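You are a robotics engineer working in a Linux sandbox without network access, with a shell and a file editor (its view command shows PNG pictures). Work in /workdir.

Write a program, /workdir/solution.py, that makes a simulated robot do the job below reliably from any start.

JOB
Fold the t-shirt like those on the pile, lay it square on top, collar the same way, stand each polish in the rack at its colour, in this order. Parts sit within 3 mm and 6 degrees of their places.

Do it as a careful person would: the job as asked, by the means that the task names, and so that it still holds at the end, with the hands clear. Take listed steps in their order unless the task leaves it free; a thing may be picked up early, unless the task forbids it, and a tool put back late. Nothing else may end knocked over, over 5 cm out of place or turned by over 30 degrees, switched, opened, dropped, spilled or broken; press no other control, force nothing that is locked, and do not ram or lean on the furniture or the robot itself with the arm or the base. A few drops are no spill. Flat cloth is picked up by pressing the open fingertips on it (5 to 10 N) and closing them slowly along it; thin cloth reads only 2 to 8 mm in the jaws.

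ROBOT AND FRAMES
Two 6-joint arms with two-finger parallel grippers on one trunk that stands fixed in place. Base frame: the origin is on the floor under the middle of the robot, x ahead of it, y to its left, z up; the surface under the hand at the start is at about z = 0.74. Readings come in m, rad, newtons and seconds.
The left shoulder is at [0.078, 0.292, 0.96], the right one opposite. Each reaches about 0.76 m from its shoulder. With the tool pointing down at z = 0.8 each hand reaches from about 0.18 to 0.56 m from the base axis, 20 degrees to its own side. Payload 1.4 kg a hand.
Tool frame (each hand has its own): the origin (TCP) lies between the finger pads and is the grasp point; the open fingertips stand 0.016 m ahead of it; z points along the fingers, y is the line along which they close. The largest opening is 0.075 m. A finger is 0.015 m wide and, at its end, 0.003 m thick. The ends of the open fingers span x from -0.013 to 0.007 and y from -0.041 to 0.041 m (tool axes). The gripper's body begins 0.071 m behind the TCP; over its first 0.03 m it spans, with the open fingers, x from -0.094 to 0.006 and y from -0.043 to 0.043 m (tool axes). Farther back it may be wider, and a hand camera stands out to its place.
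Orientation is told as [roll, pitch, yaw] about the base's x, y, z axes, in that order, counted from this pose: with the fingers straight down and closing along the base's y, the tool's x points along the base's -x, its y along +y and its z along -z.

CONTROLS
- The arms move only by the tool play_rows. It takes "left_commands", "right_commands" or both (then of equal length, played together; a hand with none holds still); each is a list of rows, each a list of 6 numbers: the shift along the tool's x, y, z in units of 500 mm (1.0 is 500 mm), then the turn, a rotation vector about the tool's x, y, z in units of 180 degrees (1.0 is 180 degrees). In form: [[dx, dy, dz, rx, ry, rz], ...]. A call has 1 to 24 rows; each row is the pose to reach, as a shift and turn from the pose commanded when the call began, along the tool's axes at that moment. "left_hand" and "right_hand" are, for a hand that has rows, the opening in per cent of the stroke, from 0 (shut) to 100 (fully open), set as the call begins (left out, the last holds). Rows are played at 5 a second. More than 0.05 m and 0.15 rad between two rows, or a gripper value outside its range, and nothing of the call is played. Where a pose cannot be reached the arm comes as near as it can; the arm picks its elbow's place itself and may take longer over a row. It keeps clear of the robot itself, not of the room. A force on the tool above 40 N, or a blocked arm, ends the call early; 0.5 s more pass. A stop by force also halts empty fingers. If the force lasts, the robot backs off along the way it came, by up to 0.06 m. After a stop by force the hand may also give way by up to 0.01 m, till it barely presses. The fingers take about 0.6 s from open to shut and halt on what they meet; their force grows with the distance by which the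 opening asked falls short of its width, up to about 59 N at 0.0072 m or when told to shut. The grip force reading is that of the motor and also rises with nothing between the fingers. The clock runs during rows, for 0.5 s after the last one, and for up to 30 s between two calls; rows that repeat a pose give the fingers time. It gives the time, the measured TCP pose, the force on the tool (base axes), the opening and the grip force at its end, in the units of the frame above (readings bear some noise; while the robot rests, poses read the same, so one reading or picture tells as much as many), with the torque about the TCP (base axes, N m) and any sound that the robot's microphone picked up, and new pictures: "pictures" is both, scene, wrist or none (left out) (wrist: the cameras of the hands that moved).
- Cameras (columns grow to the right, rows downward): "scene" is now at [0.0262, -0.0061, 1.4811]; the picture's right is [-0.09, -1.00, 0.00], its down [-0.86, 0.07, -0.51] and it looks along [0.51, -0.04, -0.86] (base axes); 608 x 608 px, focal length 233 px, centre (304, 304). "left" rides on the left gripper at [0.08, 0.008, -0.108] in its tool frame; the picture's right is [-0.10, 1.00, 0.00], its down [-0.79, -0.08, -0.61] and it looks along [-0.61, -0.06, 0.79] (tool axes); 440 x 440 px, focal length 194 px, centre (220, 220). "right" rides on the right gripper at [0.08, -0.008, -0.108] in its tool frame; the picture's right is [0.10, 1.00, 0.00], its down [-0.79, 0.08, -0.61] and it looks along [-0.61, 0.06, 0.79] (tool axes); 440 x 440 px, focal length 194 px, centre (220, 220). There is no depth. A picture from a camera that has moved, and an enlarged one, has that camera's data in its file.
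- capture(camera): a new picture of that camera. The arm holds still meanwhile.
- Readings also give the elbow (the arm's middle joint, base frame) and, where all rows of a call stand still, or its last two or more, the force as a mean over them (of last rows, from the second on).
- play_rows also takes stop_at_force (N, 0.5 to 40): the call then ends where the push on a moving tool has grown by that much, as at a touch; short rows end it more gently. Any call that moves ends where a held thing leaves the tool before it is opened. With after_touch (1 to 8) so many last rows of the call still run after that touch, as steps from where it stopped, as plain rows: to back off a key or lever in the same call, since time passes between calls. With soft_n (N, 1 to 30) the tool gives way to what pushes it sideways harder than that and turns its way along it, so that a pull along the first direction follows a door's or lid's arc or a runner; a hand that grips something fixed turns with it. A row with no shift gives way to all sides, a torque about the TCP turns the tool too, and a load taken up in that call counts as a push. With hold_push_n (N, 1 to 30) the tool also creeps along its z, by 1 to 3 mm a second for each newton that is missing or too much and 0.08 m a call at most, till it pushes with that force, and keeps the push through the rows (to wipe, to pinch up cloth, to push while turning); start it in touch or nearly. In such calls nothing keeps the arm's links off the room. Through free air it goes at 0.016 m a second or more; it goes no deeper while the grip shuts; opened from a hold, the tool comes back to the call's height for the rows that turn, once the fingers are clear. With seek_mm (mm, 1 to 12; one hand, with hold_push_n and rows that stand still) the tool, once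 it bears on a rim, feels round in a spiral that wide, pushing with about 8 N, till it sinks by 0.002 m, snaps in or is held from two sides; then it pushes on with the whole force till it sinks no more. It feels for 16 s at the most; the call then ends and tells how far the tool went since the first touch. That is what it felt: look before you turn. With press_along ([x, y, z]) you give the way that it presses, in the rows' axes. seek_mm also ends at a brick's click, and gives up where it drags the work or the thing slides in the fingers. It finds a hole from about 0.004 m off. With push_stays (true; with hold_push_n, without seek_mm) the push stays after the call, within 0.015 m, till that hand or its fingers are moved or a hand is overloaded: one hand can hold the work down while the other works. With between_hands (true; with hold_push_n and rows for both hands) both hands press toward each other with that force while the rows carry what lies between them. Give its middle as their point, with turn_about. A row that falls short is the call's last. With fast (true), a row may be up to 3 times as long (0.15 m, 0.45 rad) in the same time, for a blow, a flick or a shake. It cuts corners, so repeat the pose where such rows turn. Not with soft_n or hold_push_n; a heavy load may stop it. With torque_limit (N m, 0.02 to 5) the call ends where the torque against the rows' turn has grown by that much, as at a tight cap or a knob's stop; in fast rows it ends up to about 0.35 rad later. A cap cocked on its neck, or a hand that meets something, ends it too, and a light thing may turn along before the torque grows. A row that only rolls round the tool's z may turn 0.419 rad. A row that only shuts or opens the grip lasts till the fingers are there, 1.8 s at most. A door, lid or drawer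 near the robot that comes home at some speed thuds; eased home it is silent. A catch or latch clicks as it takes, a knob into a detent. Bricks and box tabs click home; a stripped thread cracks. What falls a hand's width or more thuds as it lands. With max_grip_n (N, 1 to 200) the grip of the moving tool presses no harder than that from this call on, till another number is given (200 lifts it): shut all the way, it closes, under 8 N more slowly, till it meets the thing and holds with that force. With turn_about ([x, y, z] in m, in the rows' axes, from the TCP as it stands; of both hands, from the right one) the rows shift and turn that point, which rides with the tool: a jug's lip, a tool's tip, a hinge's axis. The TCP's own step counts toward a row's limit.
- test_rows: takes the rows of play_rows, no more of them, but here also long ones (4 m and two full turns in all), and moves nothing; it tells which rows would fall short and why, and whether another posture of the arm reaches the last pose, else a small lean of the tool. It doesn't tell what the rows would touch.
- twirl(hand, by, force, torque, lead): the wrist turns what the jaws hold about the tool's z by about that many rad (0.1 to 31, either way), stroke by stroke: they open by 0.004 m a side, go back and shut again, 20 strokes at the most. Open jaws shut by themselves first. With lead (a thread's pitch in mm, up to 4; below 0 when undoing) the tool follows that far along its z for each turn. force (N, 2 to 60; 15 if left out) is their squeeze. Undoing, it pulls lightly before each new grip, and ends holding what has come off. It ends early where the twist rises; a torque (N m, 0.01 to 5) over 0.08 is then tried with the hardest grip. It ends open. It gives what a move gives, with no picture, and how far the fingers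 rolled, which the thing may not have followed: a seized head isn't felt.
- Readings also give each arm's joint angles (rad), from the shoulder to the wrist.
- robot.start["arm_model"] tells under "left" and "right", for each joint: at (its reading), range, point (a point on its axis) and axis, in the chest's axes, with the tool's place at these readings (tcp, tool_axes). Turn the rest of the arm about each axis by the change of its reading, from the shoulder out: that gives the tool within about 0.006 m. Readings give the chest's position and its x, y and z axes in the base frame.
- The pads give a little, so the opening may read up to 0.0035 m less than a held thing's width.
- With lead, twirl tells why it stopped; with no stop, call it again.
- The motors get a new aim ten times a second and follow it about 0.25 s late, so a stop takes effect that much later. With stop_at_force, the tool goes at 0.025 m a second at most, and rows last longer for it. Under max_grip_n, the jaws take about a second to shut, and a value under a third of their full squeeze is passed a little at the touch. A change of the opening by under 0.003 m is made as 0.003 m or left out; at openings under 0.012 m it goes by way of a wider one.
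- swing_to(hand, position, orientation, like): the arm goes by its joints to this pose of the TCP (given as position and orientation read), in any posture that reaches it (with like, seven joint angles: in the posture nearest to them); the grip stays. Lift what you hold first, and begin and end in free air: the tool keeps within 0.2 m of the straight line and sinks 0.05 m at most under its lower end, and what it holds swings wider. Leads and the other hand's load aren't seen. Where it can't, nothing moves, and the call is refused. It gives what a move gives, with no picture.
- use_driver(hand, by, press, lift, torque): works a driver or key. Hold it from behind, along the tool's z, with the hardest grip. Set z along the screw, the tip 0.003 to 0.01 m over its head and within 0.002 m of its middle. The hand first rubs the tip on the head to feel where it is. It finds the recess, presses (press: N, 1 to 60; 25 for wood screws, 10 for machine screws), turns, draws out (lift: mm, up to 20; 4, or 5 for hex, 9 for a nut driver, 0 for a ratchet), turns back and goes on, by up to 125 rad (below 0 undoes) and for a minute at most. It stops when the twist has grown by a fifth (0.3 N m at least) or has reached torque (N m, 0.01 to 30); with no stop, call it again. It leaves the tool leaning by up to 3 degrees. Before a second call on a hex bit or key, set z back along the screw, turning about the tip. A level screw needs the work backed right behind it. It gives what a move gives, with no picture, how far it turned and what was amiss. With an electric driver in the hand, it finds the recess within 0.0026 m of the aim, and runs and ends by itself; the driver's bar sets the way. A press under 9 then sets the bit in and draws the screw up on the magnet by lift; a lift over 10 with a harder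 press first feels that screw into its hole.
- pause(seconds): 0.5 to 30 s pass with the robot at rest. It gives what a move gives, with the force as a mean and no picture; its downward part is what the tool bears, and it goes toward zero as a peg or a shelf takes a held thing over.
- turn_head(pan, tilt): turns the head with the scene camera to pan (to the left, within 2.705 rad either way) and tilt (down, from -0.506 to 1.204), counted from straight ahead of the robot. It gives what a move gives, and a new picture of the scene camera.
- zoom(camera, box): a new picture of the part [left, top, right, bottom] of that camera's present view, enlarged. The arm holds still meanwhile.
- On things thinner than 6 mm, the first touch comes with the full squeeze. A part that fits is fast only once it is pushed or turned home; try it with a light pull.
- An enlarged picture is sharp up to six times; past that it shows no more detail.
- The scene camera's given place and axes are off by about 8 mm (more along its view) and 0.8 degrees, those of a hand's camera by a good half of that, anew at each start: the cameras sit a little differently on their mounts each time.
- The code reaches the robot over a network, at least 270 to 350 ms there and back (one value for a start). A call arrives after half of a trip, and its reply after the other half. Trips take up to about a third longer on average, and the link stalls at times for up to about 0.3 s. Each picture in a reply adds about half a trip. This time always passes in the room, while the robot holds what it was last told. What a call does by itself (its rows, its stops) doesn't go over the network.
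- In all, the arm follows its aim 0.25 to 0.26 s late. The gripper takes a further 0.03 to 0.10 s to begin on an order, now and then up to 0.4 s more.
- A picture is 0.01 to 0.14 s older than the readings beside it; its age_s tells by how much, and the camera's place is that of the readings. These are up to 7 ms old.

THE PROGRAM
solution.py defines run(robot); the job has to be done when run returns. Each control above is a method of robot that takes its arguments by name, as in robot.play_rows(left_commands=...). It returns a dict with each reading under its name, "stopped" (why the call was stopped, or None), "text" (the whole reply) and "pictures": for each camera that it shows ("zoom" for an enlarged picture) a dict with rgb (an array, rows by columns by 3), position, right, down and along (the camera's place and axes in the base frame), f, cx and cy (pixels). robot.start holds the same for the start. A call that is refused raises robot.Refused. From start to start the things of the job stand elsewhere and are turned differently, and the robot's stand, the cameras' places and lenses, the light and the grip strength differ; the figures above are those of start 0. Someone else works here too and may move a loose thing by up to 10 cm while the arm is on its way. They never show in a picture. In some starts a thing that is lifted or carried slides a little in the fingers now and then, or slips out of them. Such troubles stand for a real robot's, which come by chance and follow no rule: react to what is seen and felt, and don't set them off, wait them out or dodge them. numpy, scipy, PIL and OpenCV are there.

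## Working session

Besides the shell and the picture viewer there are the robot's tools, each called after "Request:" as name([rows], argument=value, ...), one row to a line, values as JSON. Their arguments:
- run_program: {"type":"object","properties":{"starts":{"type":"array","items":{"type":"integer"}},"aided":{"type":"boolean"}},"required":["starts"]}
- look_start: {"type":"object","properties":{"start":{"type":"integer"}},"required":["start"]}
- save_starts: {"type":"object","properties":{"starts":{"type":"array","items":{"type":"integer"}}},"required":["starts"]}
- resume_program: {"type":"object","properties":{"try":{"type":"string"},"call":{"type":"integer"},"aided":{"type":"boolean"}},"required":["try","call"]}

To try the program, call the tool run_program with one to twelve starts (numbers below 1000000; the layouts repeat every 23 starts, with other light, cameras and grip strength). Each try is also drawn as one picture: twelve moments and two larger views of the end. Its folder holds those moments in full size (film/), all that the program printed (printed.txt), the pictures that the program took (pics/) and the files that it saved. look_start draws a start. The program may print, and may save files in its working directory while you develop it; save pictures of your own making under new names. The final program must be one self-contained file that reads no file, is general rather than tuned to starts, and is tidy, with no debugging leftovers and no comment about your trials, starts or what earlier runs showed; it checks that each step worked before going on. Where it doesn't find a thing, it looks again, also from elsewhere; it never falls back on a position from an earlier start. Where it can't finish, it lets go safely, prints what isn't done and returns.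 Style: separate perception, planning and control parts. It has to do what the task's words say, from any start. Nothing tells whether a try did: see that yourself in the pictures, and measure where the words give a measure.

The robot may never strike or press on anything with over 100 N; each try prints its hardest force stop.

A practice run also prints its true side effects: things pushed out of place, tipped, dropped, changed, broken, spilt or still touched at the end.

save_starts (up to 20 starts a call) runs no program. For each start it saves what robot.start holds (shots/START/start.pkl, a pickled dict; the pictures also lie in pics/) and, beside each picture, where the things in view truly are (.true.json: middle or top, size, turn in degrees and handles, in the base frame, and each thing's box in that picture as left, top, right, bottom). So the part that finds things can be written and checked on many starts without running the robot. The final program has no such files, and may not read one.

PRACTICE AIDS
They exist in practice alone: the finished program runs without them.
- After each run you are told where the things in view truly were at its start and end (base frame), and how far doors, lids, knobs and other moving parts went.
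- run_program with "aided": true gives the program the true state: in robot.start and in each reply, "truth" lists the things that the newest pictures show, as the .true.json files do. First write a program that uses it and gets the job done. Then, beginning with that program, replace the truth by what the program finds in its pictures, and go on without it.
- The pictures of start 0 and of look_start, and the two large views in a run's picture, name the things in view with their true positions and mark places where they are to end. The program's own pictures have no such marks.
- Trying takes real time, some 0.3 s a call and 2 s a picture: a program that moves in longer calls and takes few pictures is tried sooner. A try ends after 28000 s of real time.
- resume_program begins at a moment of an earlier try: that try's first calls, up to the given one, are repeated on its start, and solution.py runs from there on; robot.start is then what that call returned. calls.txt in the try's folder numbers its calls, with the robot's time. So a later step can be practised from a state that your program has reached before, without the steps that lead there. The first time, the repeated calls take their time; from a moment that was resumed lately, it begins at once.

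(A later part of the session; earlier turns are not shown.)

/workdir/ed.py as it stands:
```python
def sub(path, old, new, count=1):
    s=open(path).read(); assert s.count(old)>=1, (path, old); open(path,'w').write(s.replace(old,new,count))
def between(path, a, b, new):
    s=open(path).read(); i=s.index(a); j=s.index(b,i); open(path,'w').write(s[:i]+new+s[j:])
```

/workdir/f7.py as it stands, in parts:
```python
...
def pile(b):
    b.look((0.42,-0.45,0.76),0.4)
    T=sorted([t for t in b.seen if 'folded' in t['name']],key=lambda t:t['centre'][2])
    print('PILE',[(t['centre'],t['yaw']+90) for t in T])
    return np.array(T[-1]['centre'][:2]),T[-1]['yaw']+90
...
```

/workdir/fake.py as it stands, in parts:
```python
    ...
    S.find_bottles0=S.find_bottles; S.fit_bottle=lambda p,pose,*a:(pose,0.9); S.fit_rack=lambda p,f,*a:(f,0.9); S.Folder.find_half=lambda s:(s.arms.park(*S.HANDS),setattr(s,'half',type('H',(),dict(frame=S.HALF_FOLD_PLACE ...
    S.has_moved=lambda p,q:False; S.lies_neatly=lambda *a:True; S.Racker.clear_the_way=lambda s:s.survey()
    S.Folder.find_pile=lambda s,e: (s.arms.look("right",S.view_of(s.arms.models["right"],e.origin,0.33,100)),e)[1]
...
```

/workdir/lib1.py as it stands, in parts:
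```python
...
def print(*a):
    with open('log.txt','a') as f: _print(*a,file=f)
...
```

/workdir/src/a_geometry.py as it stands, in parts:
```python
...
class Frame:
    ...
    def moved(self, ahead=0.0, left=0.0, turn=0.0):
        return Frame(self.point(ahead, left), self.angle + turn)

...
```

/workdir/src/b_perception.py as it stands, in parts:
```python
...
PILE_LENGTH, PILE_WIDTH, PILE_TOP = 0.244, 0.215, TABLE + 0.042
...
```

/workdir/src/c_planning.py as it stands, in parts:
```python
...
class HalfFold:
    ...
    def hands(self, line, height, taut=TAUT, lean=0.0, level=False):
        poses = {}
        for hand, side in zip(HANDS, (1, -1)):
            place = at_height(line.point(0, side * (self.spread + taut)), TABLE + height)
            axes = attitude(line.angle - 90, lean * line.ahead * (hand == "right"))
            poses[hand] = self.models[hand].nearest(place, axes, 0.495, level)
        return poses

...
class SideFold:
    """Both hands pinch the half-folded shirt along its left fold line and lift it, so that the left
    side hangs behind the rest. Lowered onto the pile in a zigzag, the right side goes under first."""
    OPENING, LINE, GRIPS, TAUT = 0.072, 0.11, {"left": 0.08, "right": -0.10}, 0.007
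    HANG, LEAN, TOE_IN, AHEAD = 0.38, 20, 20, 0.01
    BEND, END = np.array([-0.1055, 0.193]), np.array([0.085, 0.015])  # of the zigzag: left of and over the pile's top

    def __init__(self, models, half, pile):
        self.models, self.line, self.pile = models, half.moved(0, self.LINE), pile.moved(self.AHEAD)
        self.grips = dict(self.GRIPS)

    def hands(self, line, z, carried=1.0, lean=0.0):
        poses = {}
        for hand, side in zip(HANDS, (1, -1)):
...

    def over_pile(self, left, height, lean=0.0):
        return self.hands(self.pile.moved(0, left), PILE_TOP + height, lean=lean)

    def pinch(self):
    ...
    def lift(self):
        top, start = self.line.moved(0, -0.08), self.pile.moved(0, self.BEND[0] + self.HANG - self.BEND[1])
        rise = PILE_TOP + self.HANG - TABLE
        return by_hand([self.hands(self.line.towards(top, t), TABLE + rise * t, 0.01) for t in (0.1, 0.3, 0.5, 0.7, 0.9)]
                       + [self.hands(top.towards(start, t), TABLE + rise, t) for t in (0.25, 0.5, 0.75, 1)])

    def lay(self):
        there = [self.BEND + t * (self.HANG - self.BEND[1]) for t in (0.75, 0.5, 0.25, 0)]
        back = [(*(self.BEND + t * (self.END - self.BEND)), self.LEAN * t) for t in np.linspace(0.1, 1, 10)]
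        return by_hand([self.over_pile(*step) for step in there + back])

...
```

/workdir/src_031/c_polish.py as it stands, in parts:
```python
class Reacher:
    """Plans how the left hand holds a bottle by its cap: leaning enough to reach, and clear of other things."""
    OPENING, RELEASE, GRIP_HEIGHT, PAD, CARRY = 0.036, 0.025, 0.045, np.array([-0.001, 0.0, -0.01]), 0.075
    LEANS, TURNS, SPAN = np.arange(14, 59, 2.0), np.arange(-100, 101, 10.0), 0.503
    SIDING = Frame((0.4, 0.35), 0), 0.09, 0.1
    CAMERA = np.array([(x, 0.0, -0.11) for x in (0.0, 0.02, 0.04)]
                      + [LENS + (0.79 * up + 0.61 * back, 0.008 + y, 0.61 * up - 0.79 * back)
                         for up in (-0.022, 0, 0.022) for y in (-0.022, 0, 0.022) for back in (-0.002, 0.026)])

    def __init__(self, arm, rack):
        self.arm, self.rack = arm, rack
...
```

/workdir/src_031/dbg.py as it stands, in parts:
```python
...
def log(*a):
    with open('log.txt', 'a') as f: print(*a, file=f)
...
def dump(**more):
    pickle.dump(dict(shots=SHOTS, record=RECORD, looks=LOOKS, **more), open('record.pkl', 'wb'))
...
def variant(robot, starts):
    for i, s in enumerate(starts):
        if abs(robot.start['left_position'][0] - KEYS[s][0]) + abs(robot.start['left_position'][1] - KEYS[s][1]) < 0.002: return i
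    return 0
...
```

Request:
run_program(starts=[2005,2013,2014,2015,2016,2017,2018,2019,2020,2021,2022,2023], aided=true)

```text
start 2005: the program ran to its end; ended at 280 s after 138 calls; force stops 0; side effects: none; picture: runs/033_start2005/film.png
truly, at the start (base frame, m): green t-shirt middle [0.474, -0.19, 0.742], its own corners (two of the hem, then the upper outer ends) [[0.214, -0.008, 0.742], [0.214, -0.372, 0.743], [0.601, -0.465, 0.743], [0.601, 0.084, 0.743]], the middle of its top edge [0.698, -0.19, 0.742], 100% lying open; party rack middle [0.582, 0.183, 0.75], turned -103.0 degrees; party polish middle [0.456, 0.105, 0.766], turned 20.0 degrees; party polish middle [0.439, 0.251, 0.766], turned 99.0 degrees; party polish middle [0.379, 0.299, 0.766], turned -127.0 degrees; party polish middle [0.391, 0.199, 0.766], turned 173.0 degrees; party polish middle [0.296, 0.147, 0.766], turned 142.0 degrees
truly, at the end (base frame, m): green t-shirt middle [0.474, -0.19, 0.742], its own corners (two of the hem, then the upper outer ends) [[0.214, -0.008, 0.742], [0.214, -0.372, 0.743], [0.601, -0.465, 0.743], [0.601, 0.084, 0.743]], the middle of its top edge [0.698, -0.19, 0.742], 100% lying open; party rack middle [0.562, 0.187, 0.75], turned -103.0 degrees; party polish middle [0.604, 0.228, 0.776], turned 39.0 degrees; party polish middle [0.592, 0.18, 0.776], turned 93.0 degrees; party polish middle [0.581, 0.132, 0.776], turned -140.0 degrees; party polish middle [0.547, 0.216, 0.776], turned -179.0 degrees; party polish middle [0.536, 0.167, 0.776], turned 164.0 degrees; folded green t-shirt middle [0.432, -0.616, 0.771], turned -105.0 degrees; folded green t-shirt middle [0.43, -0.614, 0.75], turned -107.0 degrees
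Done: room.
Done: fill.

start 2013: the program ran to its end; ended at 271 s after 135 calls; force stops 0; side effects: none; picture: runs/033_start2013/film.png
truly, at the start (base frame, m): green t-shirt middle [0.474, -0.14, 0.742], its own corners (two of the hem, then the upper outer ends) [[0.214, 0.042, 0.742], [0.214, -0.322, 0.743], [0.601, -0.415, 0.743], [0.601, 0.134, 0.743]], the middle of its top edge [0.698, -0.14, 0.742], 100% lying open; party rack middle [0.578, 0.24, 0.75], turned -70.0 degrees; party polish middle [0.351, 0.175, 0.766], turned -170.0 degrees; party polish middle [0.365, 0.271, 0.766], turned -148.0 degrees; party polish middle [0.305, 0.34, 0.766], turned 134.0 degrees; party polish middle [0.303, 0.128, 0.766], turned 121.0 degrees; party polish middle [0.313, 0.225, 0.766], turned -105.0 degrees
truly, at the end (base frame, m): green t-shirt middle [0.474, -0.14, 0.742], its own corners (two of the hem, then the upper outer ends) [[0.214, 0.042, 0.742], [0.214, -0.322, 0.743], [0.601, -0.415, 0.743], [0.601, 0.134, 0.743]], the middle of its top edge [0.698, -0.14, 0.742], 100% lying open; party rack middle [0.566, 0.24, 0.75], turned -68.0 degrees; party polish middle [0.576, 0.298, 0.776], turned -148.0 degrees; party polish middle [0.594, 0.252, 0.776], turned -146.0 degrees; party polish middle [0.613, 0.206, 0.776], turned 80.0 degrees; party polish middle [0.537, 0.256, 0.776], turned 161.0 degrees; party polish middle [0.556, 0.21, 0.776], turned -98.0 degrees; folded green t-shirt middle [0.402, -0.561, 0.771], turned -88.0 degrees; folded green t-shirt middle [0.399, -0.556, 0.75], turned -90.0 degrees
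Done: room.
Done: fill.

start 2014: the program ran to its end; ended at 246 s after 123 calls; force stops 0; side effects: none; picture: runs/033_start2014/film.png
truly, at the start (base frame, m): green t-shirt middle [0.524, -0.09, 0.742], its own corners (two of the hem, then the upper outer ends) [[0.264, 0.092, 0.742], [0.264, -0.272, 0.743], [0.651, -0.365, 0.743], [0.651, 0.184, 0.743]], the middle of its top edge [0.748, -0.09, 0.742], 100% lying open; party rack middle [0.623, 0.299, 0.75], turned -89.0 degrees; party polish middle [0.451, 0.164, 0.766], turned -11.0 degrees; party polish middle [0.374, 0.321, 0.766], turned -5.0 degrees; party polish middle [0.273, 0.249, 0.766], turned -89.0 degrees; party polish middle [0.504, 0.214, 0.766], turned -139.0 degrees; party polish middle [0.379, 0.194, 0.766], turned -70.0 degrees
truly, at the end (base frame, m): green t-shirt middle [0.524, -0.09, 0.742], its own corners (two of the hem, then the upper outer ends) [[0.264, 0.092, 0.742], [0.264, -0.272, 0.743], [0.651, -0.365, 0.743], [0.651, 0.184, 0.743]], the middle of its top edge [0.748, -0.09, 0.742], 100% lying open; party rack middle [0.607, 0.299, 0.75], turned -88.0 degrees; party polish middle [0.636, 0.35, 0.776], turned 11.0 degrees; party polish middle [0.637, 0.3, 0.776], turned -8.0 degrees; party polish middle [0.64, 0.251, 0.776], turned -13.0 degrees; party polish middle [0.585, 0.324, 0.776], turned -124.0 degrees; party polish middle [0.587, 0.274, 0.776], turned -54.0 degrees; folded green t-shirt middle [0.434, -0.488, 0.771], turned -86.0 degrees; folded green t-shirt middle [0.433, -0.483, 0.75], turned -89.0 degrees
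Done: room.
Done: fill.

start 2015: the program ran to its end; ended at 322 s after 159 calls; force stops 0; side effects: none; picture: runs/033_start2015/film.png
truly, at the start (base frame, m): green t-shirt middle [0.524, -0.14, 0.742], its own corners (two of the hem, then the upper outer ends) [[0.264, 0.042, 0.742], [0.264, -0.322, 0.743], [0.651, -0.414, 0.743], [0.651, 0.134, 0.743]], the middle of its top edge [0.748, -0.14, 0.742], 100% lying open; party rack middle [0.691, 0.243, 0.75], turned 53.0 degrees; party polish middle [0.53, 0.161, 0.766], turned -1.0 degrees; party polish middle [0.564, 0.279, 0.766], turned 105.0 degrees; party polish middle [0.502, 0.3, 0.766], turned 22.0 degrees; party polish middle [0.465, 0.142, 0.766], turned -83.0 degrees; party polish middle [0.509, 0.206, 0.766], turned -61.0 degrees
truly, at the end (base frame, m): green t-shirt middle [0.524, -0.14, 0.742], its own corners (two of the hem, then the upper outer ends) [[0.264, 0.042, 0.742], [0.264, -0.322, 0.743], [0.651, -0.414, 0.743], [0.651, 0.134, 0.743]], the middle of its top edge [0.748, -0.14, 0.742], 100% lying open; party rack middle [0.675, 0.245, 0.75], turned 51.0 degrees; party polish middle [0.619, 0.226, 0.776], turned 18.0 degrees; party polish middle [0.65, 0.264, 0.776], turned 101.0 degrees; party polish middle [0.682, 0.303, 0.776], turned 9.0 degrees; party polish middle [0.675, 0.212, 0.776], turned -58.0 degrees; party polish middle [0.707, 0.251, 0.776], turned -46.0 degrees; folded green t-shirt middle [0.508, -0.562, 0.771], turned -100.0 degrees; folded green t-shirt middle [0.506, -0.565, 0.75], turned -102.0 degrees
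Done: room.
Done: fill.

start 2016: the program ran to its end; ended at 267 s after 128 calls; force stops 0; side effects: none; picture: runs/033_start2016/film.png
truly, at the start (base frame, m): green t-shirt middle [0.474, -0.14, 0.742], its own corners (two of the hem, then the upper outer ends) [[0.214, 0.042, 0.742], [0.214, -0.322, 0.743], [0.601, -0.414, 0.743], [0.601, 0.134, 0.743]], the middle of its top edge [0.698, -0.14, 0.742], 100% lying open; party rack middle [0.578, 0.227, 0.75], turned -97.0 degrees; party polish middle [0.422, 0.255, 0.766], turned 177.0 degrees; party polish middle [0.442, 0.306, 0.766], turned -138.0 degrees; party polish middle [0.339, 0.347, 0.766], turned -35.0 degrees; party polish middle [0.438, 0.191, 0.766], turned 56.0 degrees; party polish middle [0.345, 0.108, 0.766], turned -134.0 degrees
truly, at the end (base frame, m): green t-shirt middle [0.474, -0.14, 0.742], its own corners (two of the hem, then the upper outer ends) [[0.214, 0.042, 0.742], [0.214, -0.322, 0.743], [0.601, -0.414, 0.743], [0.601, 0.134, 0.743]], the middle of its top edge [0.698, -0.14, 0.742], 100% lying open; party rack middle [0.567, 0.229, 0.75], turned -96.0 degrees; party polish middle [0.603, 0.276, 0.776], turned -179.0 degrees; party polish middle [0.598, 0.226, 0.776], turned -147.0 degrees; party polish middle [0.593, 0.177, 0.776], turned -55.0 degrees; party polish middle [0.548, 0.256, 0.776], turned 68.0 degrees; party polish middle [0.543, 0.207, 0.776], turned -108.0 degrees; folded green t-shirt middle [0.41, -0.54, 0.771], turned -103.0 degrees; folded green t-shirt middle [0.408, -0.54, 0.75], turned -106.0 degrees
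Done: room.
Done: fill.

start 2017: the program ran to its end; ended at 260 s after 133 calls; force stops 0; side effects: none; picture: runs/033_start2017/film.png
truly, at the start (base frame, m): green t-shirt middle [0.474, -0.14, 0.742], its own corners (two of the hem, then the upper outer ends) [[0.214, 0.042, 0.742], [0.214, -0.322, 0.743], [0.601, -0.415, 0.743], [0.601, 0.134, 0.743]], the middle of its top edge [0.698, -0.14, 0.742], 100% lying open; party rack middle [0.557, 0.229, 0.75], turned -89.0 degrees; party polish middle [0.344, 0.099, 0.766], turned -64.0 degrees; party polish middle [0.629, 0.341, 0.766], turned -146.0 degrees; party polish middle [0.326, 0.246, 0.766], turned -90.0 degrees; party polish middle [0.413, 0.127, 0.766], turned -31.0 degrees; party polish middle [0.425, 0.259, 0.766], turned 57.0 degrees
truly, at the end (base frame, m): green t-shirt middle [0.474, -0.14, 0.742], its own corners (two of the hem, then the upper outer ends) [[0.214, 0.042, 0.742], [0.214, -0.322, 0.743], [0.601, -0.415, 0.743], [0.601, 0.134, 0.743]], the middle of its top edge [0.698, -0.14, 0.742], 100% lying open; party rack middle [0.547, 0.23, 0.75], turned -89.0 degrees; party polish middle [0.578, 0.28, 0.776], turned -33.0 degrees; party polish middle [0.578, 0.23, 0.776], turned -157.0 degrees; party polish middle [0.58, 0.18, 0.776], turned -90.0 degrees; party polish middle [0.527, 0.255, 0.776], turned -12.0 degrees; party polish middle [0.527, 0.204, 0.776], turned 51.0 degrees; folded green t-shirt middle [0.393, -0.53, 0.771], turned -102.0 degrees; folded green t-shirt middle [0.391, -0.531, 0.75], turned -105.0 degrees
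Done: room.
Done: fill.

start 2018: the program ran to its end; ended at 277 s after 137 calls; force stops 0; side effects: none; picture: runs/033_start2018/film.png
truly, at the start (base frame, m): green t-shirt middle [0.524, -0.14, 0.742], its own corners (two of the hem, then the upper outer ends) [[0.264, 0.042, 0.742], [0.264, -0.322, 0.743], [0.651, -0.415, 0.743], [0.651, 0.134, 0.743]], the middle of its top edge [0.748, -0.14, 0.742], 100% lying open; party rack middle [0.685, 0.256, 0.75], turned -33.0 degrees; party polish middle [0.505, 0.189, 0.766], turned -81.0 degrees; party polish middle [0.549, 0.368, 0.766], turned 97.0 degrees; party polish middle [0.469, 0.283, 0.766], turned 82.0 degrees; party polish middle [0.448, 0.129, 0.766], turned 153.0 degrees; party polish middle [0.482, 0.07, 0.766], turned -108.0 degrees
truly, at the end (base frame, m): green t-shirt middle [0.524, -0.14, 0.742], its own corners (two of the hem, then the upper outer ends) [[0.264, 0.042, 0.742], [0.264, -0.322, 0.743], [0.651, -0.415, 0.743], [0.651, 0.134, 0.743]], the middle of its top edge [0.748, -0.14, 0.742], 100% lying open; party rack middle [0.67, 0.257, 0.75], turned -32.0 degrees; party polish middle [0.643, 0.31, 0.776], turned -66.0 degrees; party polish middle [0.686, 0.284, 0.776], turned 86.0 degrees; party polish middle [0.729, 0.257, 0.776], turned 81.0 degrees; party polish middle [0.638, 0.253, 0.776], turned 172.0 degrees; party polish middle [0.68, 0.226, 0.776], turned -86.0 degrees; folded green t-shirt middle [0.48, -0.57, 0.771], turned -88.0 degrees; folded green t-shirt middle [0.478, -0.566, 0.75], turned -90.0 degrees
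Done: room.
Done: fill.

start 2019: the program ran to its end; ended at 266 s after 137 calls; force stops 0; side effects: none; picture: runs/033_start2019/film.png
truly, at the start (base frame, m): green t-shirt middle [0.474, -0.14, 0.742], its own corners (two of the hem, then the upper outer ends) [[0.214, 0.042, 0.742], [0.214, -0.322, 0.743], [0.601, -0.415, 0.743], [0.601, 0.134, 0.743]], the middle of its top edge [0.698, -0.14, 0.742], 100% lying open; party rack middle [0.579, 0.25, 0.75], turned 78.0 degrees; party polish middle [0.429, 0.138, 0.766], turned -58.0 degrees; party polish middle [0.435, 0.305, 0.766], turned 103.0 degrees; party polish middle [0.476, 0.39, 0.766], turned -174.0 degrees; party polish middle [0.459, 0.222, 0.766], turned -100.0 degrees; party polish middle [0.346, 0.136, 0.766], turned 132.0 degrees
truly, at the end (base frame, m): green t-shirt middle [0.474, -0.14, 0.742], its own corners (two of the hem, then the upper outer ends) [[0.214, 0.042, 0.742], [0.214, -0.322, 0.743], [0.601, -0.415, 0.743], [0.601, 0.134, 0.743]], the middle of its top edge [0.698, -0.14, 0.742], 100% lying open; party rack middle [0.57, 0.252, 0.75], turned 78.0 degrees; party polish middle [0.529, 0.21, 0.776], turned -45.0 degrees; party polish middle [0.54, 0.259, 0.776], turned 96.0 degrees; party polish middle [0.55, 0.307, 0.776], turned 173.0 degrees; party polish middle [0.586, 0.223, 0.776], turned -98.0 degrees; party polish middle [0.596, 0.272, 0.776], turned 158.0 degrees; folded green t-shirt middle [0.418, -0.542, 0.771], turned -86.0 degrees; folded green t-shirt middle [0.418, -0.536, 0.75], turned -89.0 degrees
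Done: room.
Done: fill.

start 2020: the program ran to its end; ended at 247 s after 122 calls; force stops 0; side effects: none; picture: runs/033_start2020/film.png
truly, at the start (base frame, m): green t-shirt middle [0.524, -0.14, 0.742], its own corners (two of the hem, then the upper outer ends) [[0.264, 0.042, 0.742], [0.264, -0.322, 0.743], [0.651, -0.415, 0.743], [0.651, 0.134, 0.743]], the middle of its top edge [0.748, -0.14, 0.742], 100% lying open; party rack middle [0.645, 0.303, 0.75], turned 45.0 degrees; party polish middle [0.511, 0.094, 0.766], turned -128.0 degrees; party polish middle [0.496, 0.308, 0.766], turned 140.0 degrees; party polish middle [0.506, 0.374, 0.766], turned 141.0 degrees; party polish middle [0.403, 0.178, 0.766], turned -70.0 degrees; party polish middle [0.405, 0.322, 0.766], turned 109.0 degrees
truly, at the end (base frame, m): green t-shirt middle [0.524, -0.14, 0.742], its own corners (two of the hem, then the upper outer ends) [[0.264, 0.042, 0.742], [0.264, -0.322, 0.743], [0.651, -0.415, 0.743], [0.651, 0.134, 0.743]], the middle of its top edge [0.748, -0.14, 0.742], 100% lying open; party rack middle [0.633, 0.305, 0.75], turned 46.0 degrees; party polish middle [0.576, 0.29, 0.776], turned -95.0 degrees; party polish middle [0.612, 0.326, 0.776], turned 142.0 degrees; party polish middle [0.646, 0.362, 0.776], turned 136.0 degrees; party polish middle [0.632, 0.272, 0.776], turned -53.0 degrees; party polish middle [0.665, 0.308, 0.776], turned 107.0 degrees; folded green t-shirt middle [0.445, -0.546, 0.771], turned -80.0 degrees; folded green t-shirt middle [0.445, -0.536, 0.75], turned -83.0 degrees
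Done: room.
Done: fill.

start 2021: the program ran to its end; ended at 287 s after 138 calls; force stops 0; side effects: none; picture: runs/033_start2021/film.png
truly, at the start (base frame, m): green t-shirt middle [0.474, -0.14, 0.742], its own corners (two of the hem, then the upper outer ends) [[0.214, 0.042, 0.742], [0.214, -0.322, 0.743], [0.601, -0.415, 0.743], [0.601, 0.134, 0.743]], the middle of its top edge [0.698, -0.14, 0.742], 100% lying open; party rack middle [0.663, 0.247, 0.75], turned -161.0 degrees; party polish middle [0.471, 0.17, 0.766], turned -73.0 degrees; party polish middle [0.527, 0.367, 0.766], turned 64.0 degrees; party polish middle [0.447, 0.334, 0.766], turned 60.0 degrees; party polish middle [0.36, 0.215, 0.766], turned 11.0 degrees; party polish middle [0.259, 0.102, 0.766], turned 85.0 degrees
truly, at the end (base frame, m): green t-shirt middle [0.474, -0.14, 0.742], its own corners (two of the hem, then the upper outer ends) [[0.214, 0.042, 0.742], [0.214, -0.322, 0.743], [0.601, -0.415, 0.743], [0.601, 0.134, 0.743]], the middle of its top edge [0.698, -0.14, 0.742], 100% lying open; party rack middle [0.649, 0.251, 0.75], turned -162.0 degrees; party polish middle [0.707, 0.236, 0.776], turned -31.0 degrees; party polish middle [0.659, 0.221, 0.776], turned 47.0 degrees; party polish middle [0.61, 0.206, 0.776], turned 46.0 degrees; party polish middle [0.667, 0.278, 0.776], turned 21.0 degrees; party polish middle [0.62, 0.263, 0.776], turned -156.0 degrees; folded green t-shirt middle [0.397, -0.537, 0.771], turned -86.0 degrees; folded green t-shirt middle [0.398, -0.531, 0.75], turned -88.0 degrees
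Done: room.
Done: fill.

start 2022: the program ran to its end; ended at 269 s after 137 calls; force stops 0; side effects: none; picture: runs/033_start2022/film.png
truly, at the start (base frame, m): green t-shirt middle [0.474, -0.14, 0.742], its own corners (two of the hem, then the upper outer ends) [[0.214, 0.042, 0.742], [0.214, -0.322, 0.743], [0.601, -0.415, 0.743], [0.601, 0.134, 0.743]], the middle of its top edge [0.698, -0.14, 0.742], 100% lying open; party rack middle [0.672, 0.248, 0.75], turned -43.0 degrees; party polish middle [0.379, 0.143, 0.766], turned -12.0 degrees; party polish middle [0.506, 0.242, 0.766], turned -39.0 degrees; party polish middle [0.481, 0.439, 0.766], turned -82.0 degrees; party polish middle [0.308, 0.111, 0.766], turned -116.0 degrees; party polish middle [0.492, 0.308, 0.766], turned 20.0 degrees
truly, at the end (base frame, m): green t-shirt middle [0.474, -0.14, 0.742], its own corners (two of the hem, then the upper outer ends) [[0.214, 0.042, 0.742], [0.214, -0.322, 0.743], [0.601, -0.415, 0.743], [0.601, 0.134, 0.743]], the middle of its top edge [0.698, -0.14, 0.742], 100% lying open; party rack middle [0.658, 0.25, 0.75], turned -43.0 degrees; party polish middle [0.642, 0.307, 0.776], turned 13.0 degrees; party polish middle [0.679, 0.273, 0.776], turned -36.0 degrees; party polish middle [0.716, 0.239, 0.776], turned -105.0 degrees; party polish middle [0.626, 0.252, 0.776], turned -74.0 degrees; party polish middle [0.663, 0.218, 0.776], turned 12.0 degrees; folded green t-shirt middle [0.352, -0.504, 0.771], turned -91.0 degrees; folded green t-shirt middle [0.349, -0.503, 0.75], turned -94.0 degrees
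Done: room.
Done: fill.

start 2023: the program ran to its end; ended at 249 s after 123 calls; force stops 0; side effects: none; picture: runs/033_start2023/film.png
truly, at the start (base frame, m): green t-shirt middle [0.474, -0.14, 0.742], its own corners (two of the hem, then the upper outer ends) [[0.214, 0.042, 0.742], [0.214, -0.322, 0.743], [0.601, -0.415, 0.743], [0.601, 0.134, 0.743]], the middle of its top edge [0.698, -0.14, 0.742], 100% lying open; party rack middle [0.689, 0.251, 0.75], turned 78.0 degrees; party polish middle [0.377, 0.147, 0.766], turned -157.0 degrees; party polish middle [0.434, 0.32, 0.766], turned -172.0 degrees; party polish middle [0.265, 0.224, 0.766], turned -72.0 degrees; party polish middle [0.53, 0.247, 0.766], turned -96.0 degrees; party polish middle [0.465, 0.232, 0.766], turned -165.0 degrees
truly, at the end (base frame, m): green t-shirt middle [0.474, -0.14, 0.742], its own corners (two of the hem, then the upper outer ends) [[0.214, 0.042, 0.742], [0.214, -0.322, 0.743], [0.601, -0.415, 0.743], [0.601, 0.134, 0.743]], the middle of its top edge [0.698, -0.14, 0.742], 100% lying open; party rack middle [0.674, 0.254, 0.75], turned 79.0 degrees; party polish middle [0.635, 0.211, 0.776], turned -134.0 degrees; party polish middle [0.643, 0.26, 0.776], turned -176.0 degrees; party polish middle [0.653, 0.309, 0.776], turned 10.0 degrees; party polish middle [0.69, 0.226, 0.776], turned -96.0 degrees; party polish middle [0.7, 0.275, 0.776], turned -170.0 degrees; folded green t-shirt middle [0.444, -0.557, 0.771], turned -94.0 degrees; folded green t-shirt middle [0.442, -0.557, 0.75], turned -96.0 degrees
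Done: room.
Done: fill.
```

```bash
cd /workdir; for s in runs/033_*; do echo -n "${s: -4} "; grep -h "^TRY\|^MOVE.*None" $s/log.txt | awk '{printf "%s ", ($1=="TRY")?$2:$1}'; echo -n " PRE: "; grep -h "^PRE " $s/log.txt | tr -d '[]' | awk '{if ($NF<0.7 || $3*$3+$4*$4>64) printf "(%s %s %s) ", $3,$4,$NF}'; echo -n " HELD: "; grep -h "^HELD" $s/log.txt | tr -d '[]' | awk '{if ($2<0.6 || $4*$4+$5*$5+$6*$6>9 || $8*$8+$9*$9>16) printf "(%s|%s %s %s|%s %s) ", $2,$4,$5,$6,$8,$9}'; echo; done; ls runs/033_start2005/film; python3 -c "
from PIL import Image; im=Image.open('runs/033_start2005/film.png'); print(im.size); w,h=im.size; im.crop((0,h*0.55,w,h)).save('m.png')"
```

```text
2005 IN IN IN IN IN  PRE: (7.2 3.9 0.94)  HELD: (0.93|3.9 -2. -0.6|0. 0.1) 
2013 IN IN IN IN RIM RIM IN  PRE:  HELD: 
2014 IN IN IN IN IN  PRE:  HELD: 
2015 IN IN IN IN RIM RIM RIM IN  PRE: (7.8 -2.8 0.91)  HELD: (0.87|-2.5 -1.9 -0.1|0.2 0.1) 
2016 IN IN IN IN RIM IN  PRE:  HELD: 
2017 IN IN IN IN IN  PRE:  HELD: (0.9|-1.3 4.4 0.6|-0.1 -1.) (0.94|-1.5 3.7 -0.|-0.5 -0.3) (0.93|-0.5 3.6 0.4|-0.6 1.) (0.86|-0.5 3.8 -0.1|0.2 -0.) (0.91|-1. 4.3 -0.1|-0.3 0.1) 
2018 IN IN IN IN IN  PRE:  HELD: (0.67|3.9 0.9 -1.9|0.5 -1.4) 
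2019 IN IN IN IN IN  PRE:  HELD: 
2020 IN IN IN IN IN  PRE:  HELD: (0.94|-0.1 3.2 0.1|0.6 0.1) (0.89|2. 2.2 -0.6|1.7 0.3) 
2021 IN IN IN IN IN  PRE:  HELD: (0.9|-3.2 4.2 0.5|-0.8 -1.1) (0.9|-0.7 3.1 -0.3|-0.4 -0.7) 
2022 IN IN IN IN IN  PRE: (-8.2 2.6 0.7)  HELD: (0.89|-1.1 2.9 0.5|-0.8 -0.4) (0.66|3.2 0.6 -1.5|0.2 0.8) (0.95|0.4 3.2 -0.1|-0.1 0.) 
2023 IN IN IN IN IN  PRE: (-5.8 6.2 0.93) (-7.2 5.3 0.92) (-8.7 4.9 0.9) (-7.7 4.8 0.94)  HELD: (0.89|-0. 7.1 0.7|-0. -0.2) (0.95|0.6 2.9 -0.6|-0.7 0.7) (0.96|-0.4 4.3 1.4|-1.9 0.1) (0.63|0.4 4.7 0.4|-3. -0.5) (0.94|-2.3 4.9 0.2|-0.1 -0.6) (0.91|0.8 4.3 -0.2|0.3 -0.2) 
00_0s.png
01_19s.png
02_43s.png
03_59s.png
04_77s.png
05_94s.png
06_124s.png
07_151s.png
08_180s.png
09_212s.png
10_248s.png
11_280s.png
(1280, 1000)
```

View /workdir/m.png

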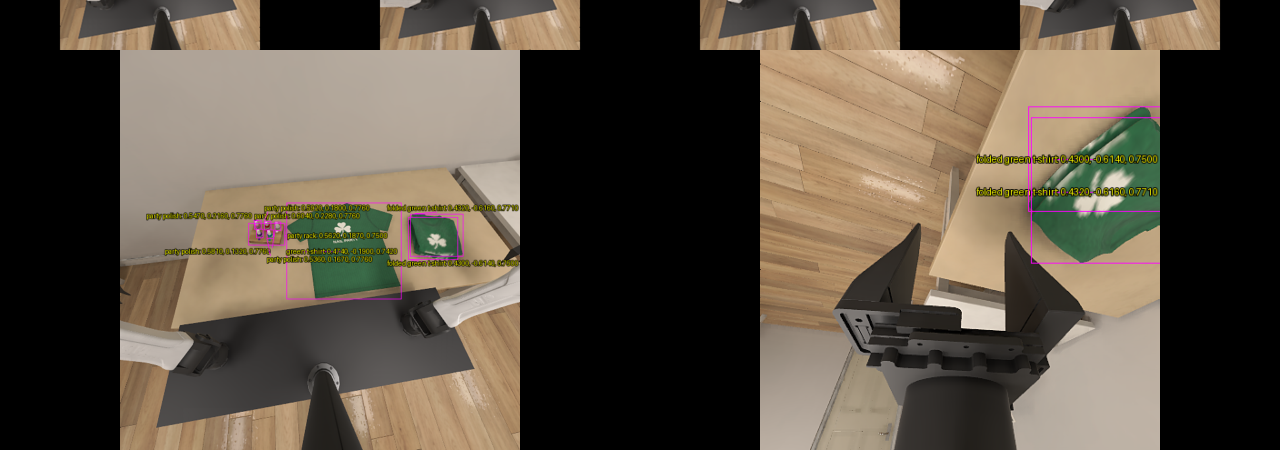

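```bash
cd /workdir; python3 - <<'EOF'
from ed import *
sub('src/c_polish.py','CARRY = 0.036, 0.025','CARRY = 0.04, 0.025')
p='src/c_planning.py'
sub(p,'''    HANG, LEAN, TOE_IN, AHEAD = 0.38, 20, 20, 0.01
''','''    HANG, LEAN, TOE_IN, AHEAD, SKEW = 0.38, 20, 20, 0.01, 0
''')
sub(p,'''    def over_pile(self, left, height, lean=0.0):
        return self.hands(self.pile.moved(0, left), PILE_TOP + height, lean=lean)
''','''    def line_at(self, left, done=0.0):
        """The hands' line over the pile. Its stiff, folded end is kept farther out till the last stroke is done."""
        return self.pile.moved(self.GRIPS["left"], left, self.SKEW * (1 - done)).moved(-self.GRIPS["left"])

    def over_pile(self, left, height, done=0.0):
        return self.hands(self.line_at(left, done), PILE_TOP + height, lean=self.LEAN * done)
''')
sub(p,'self.pile.moved(0, self.BEND[0] + self.HANG - self.BEND[1])','self.line_at(self.BEND[0] + self.HANG - self.BEND[1])')
sub(p,'(self.END - self.BEND)), self.LEAN * t)','(self.END - self.BEND)), t)')
EOF
cat > x10.py <<'EOF'
_run = run
def run(robot):
    LIMIT[0] = 900
    V = variant(robot, [2, 3, 6, 12, 13, 15, 16, 18, 19, 20, 22, 5]); SideFold.SKEW = [0, 5, 10][V % 3]; log('V', V, SideFold.SKEW)
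    try: _run(robot)
    except BaseException: log(traceback.format_exc()); print(traceback.format_exc()[-300:])
    dump()
EOF
./mk.sh x10.py; sed -i 's/S.Racker.clear_the_way=lambda s:s.survey()/S.Racker.clear_the_way=S.Racker.fill=lambda s:s.survey()/' fake.py; python3 fake.py 2 3 6 2>&1 | tail -30
```

```text
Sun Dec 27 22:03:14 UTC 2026
start 2
Done: getting ready.
Done: making room for the shirt.
Done: folding the shirt onto the pile.
Done: leaving the pile in its place.
Done: standing the polishes in the rack.
  time 283
start 3
Done: getting ready.
Done: making room for the shirt.
Done: folding the shirt onto the pile.
Done: leaving the pile in its place.
Done: standing the polishes in the rack.
  time 300
start 6
Done: getting ready.
Done: making room for the shirt.
Done: folding the shirt onto the pile.
Done: leaving the pile in its place.
Done: standing the polishes in the rack.
  time 298
```

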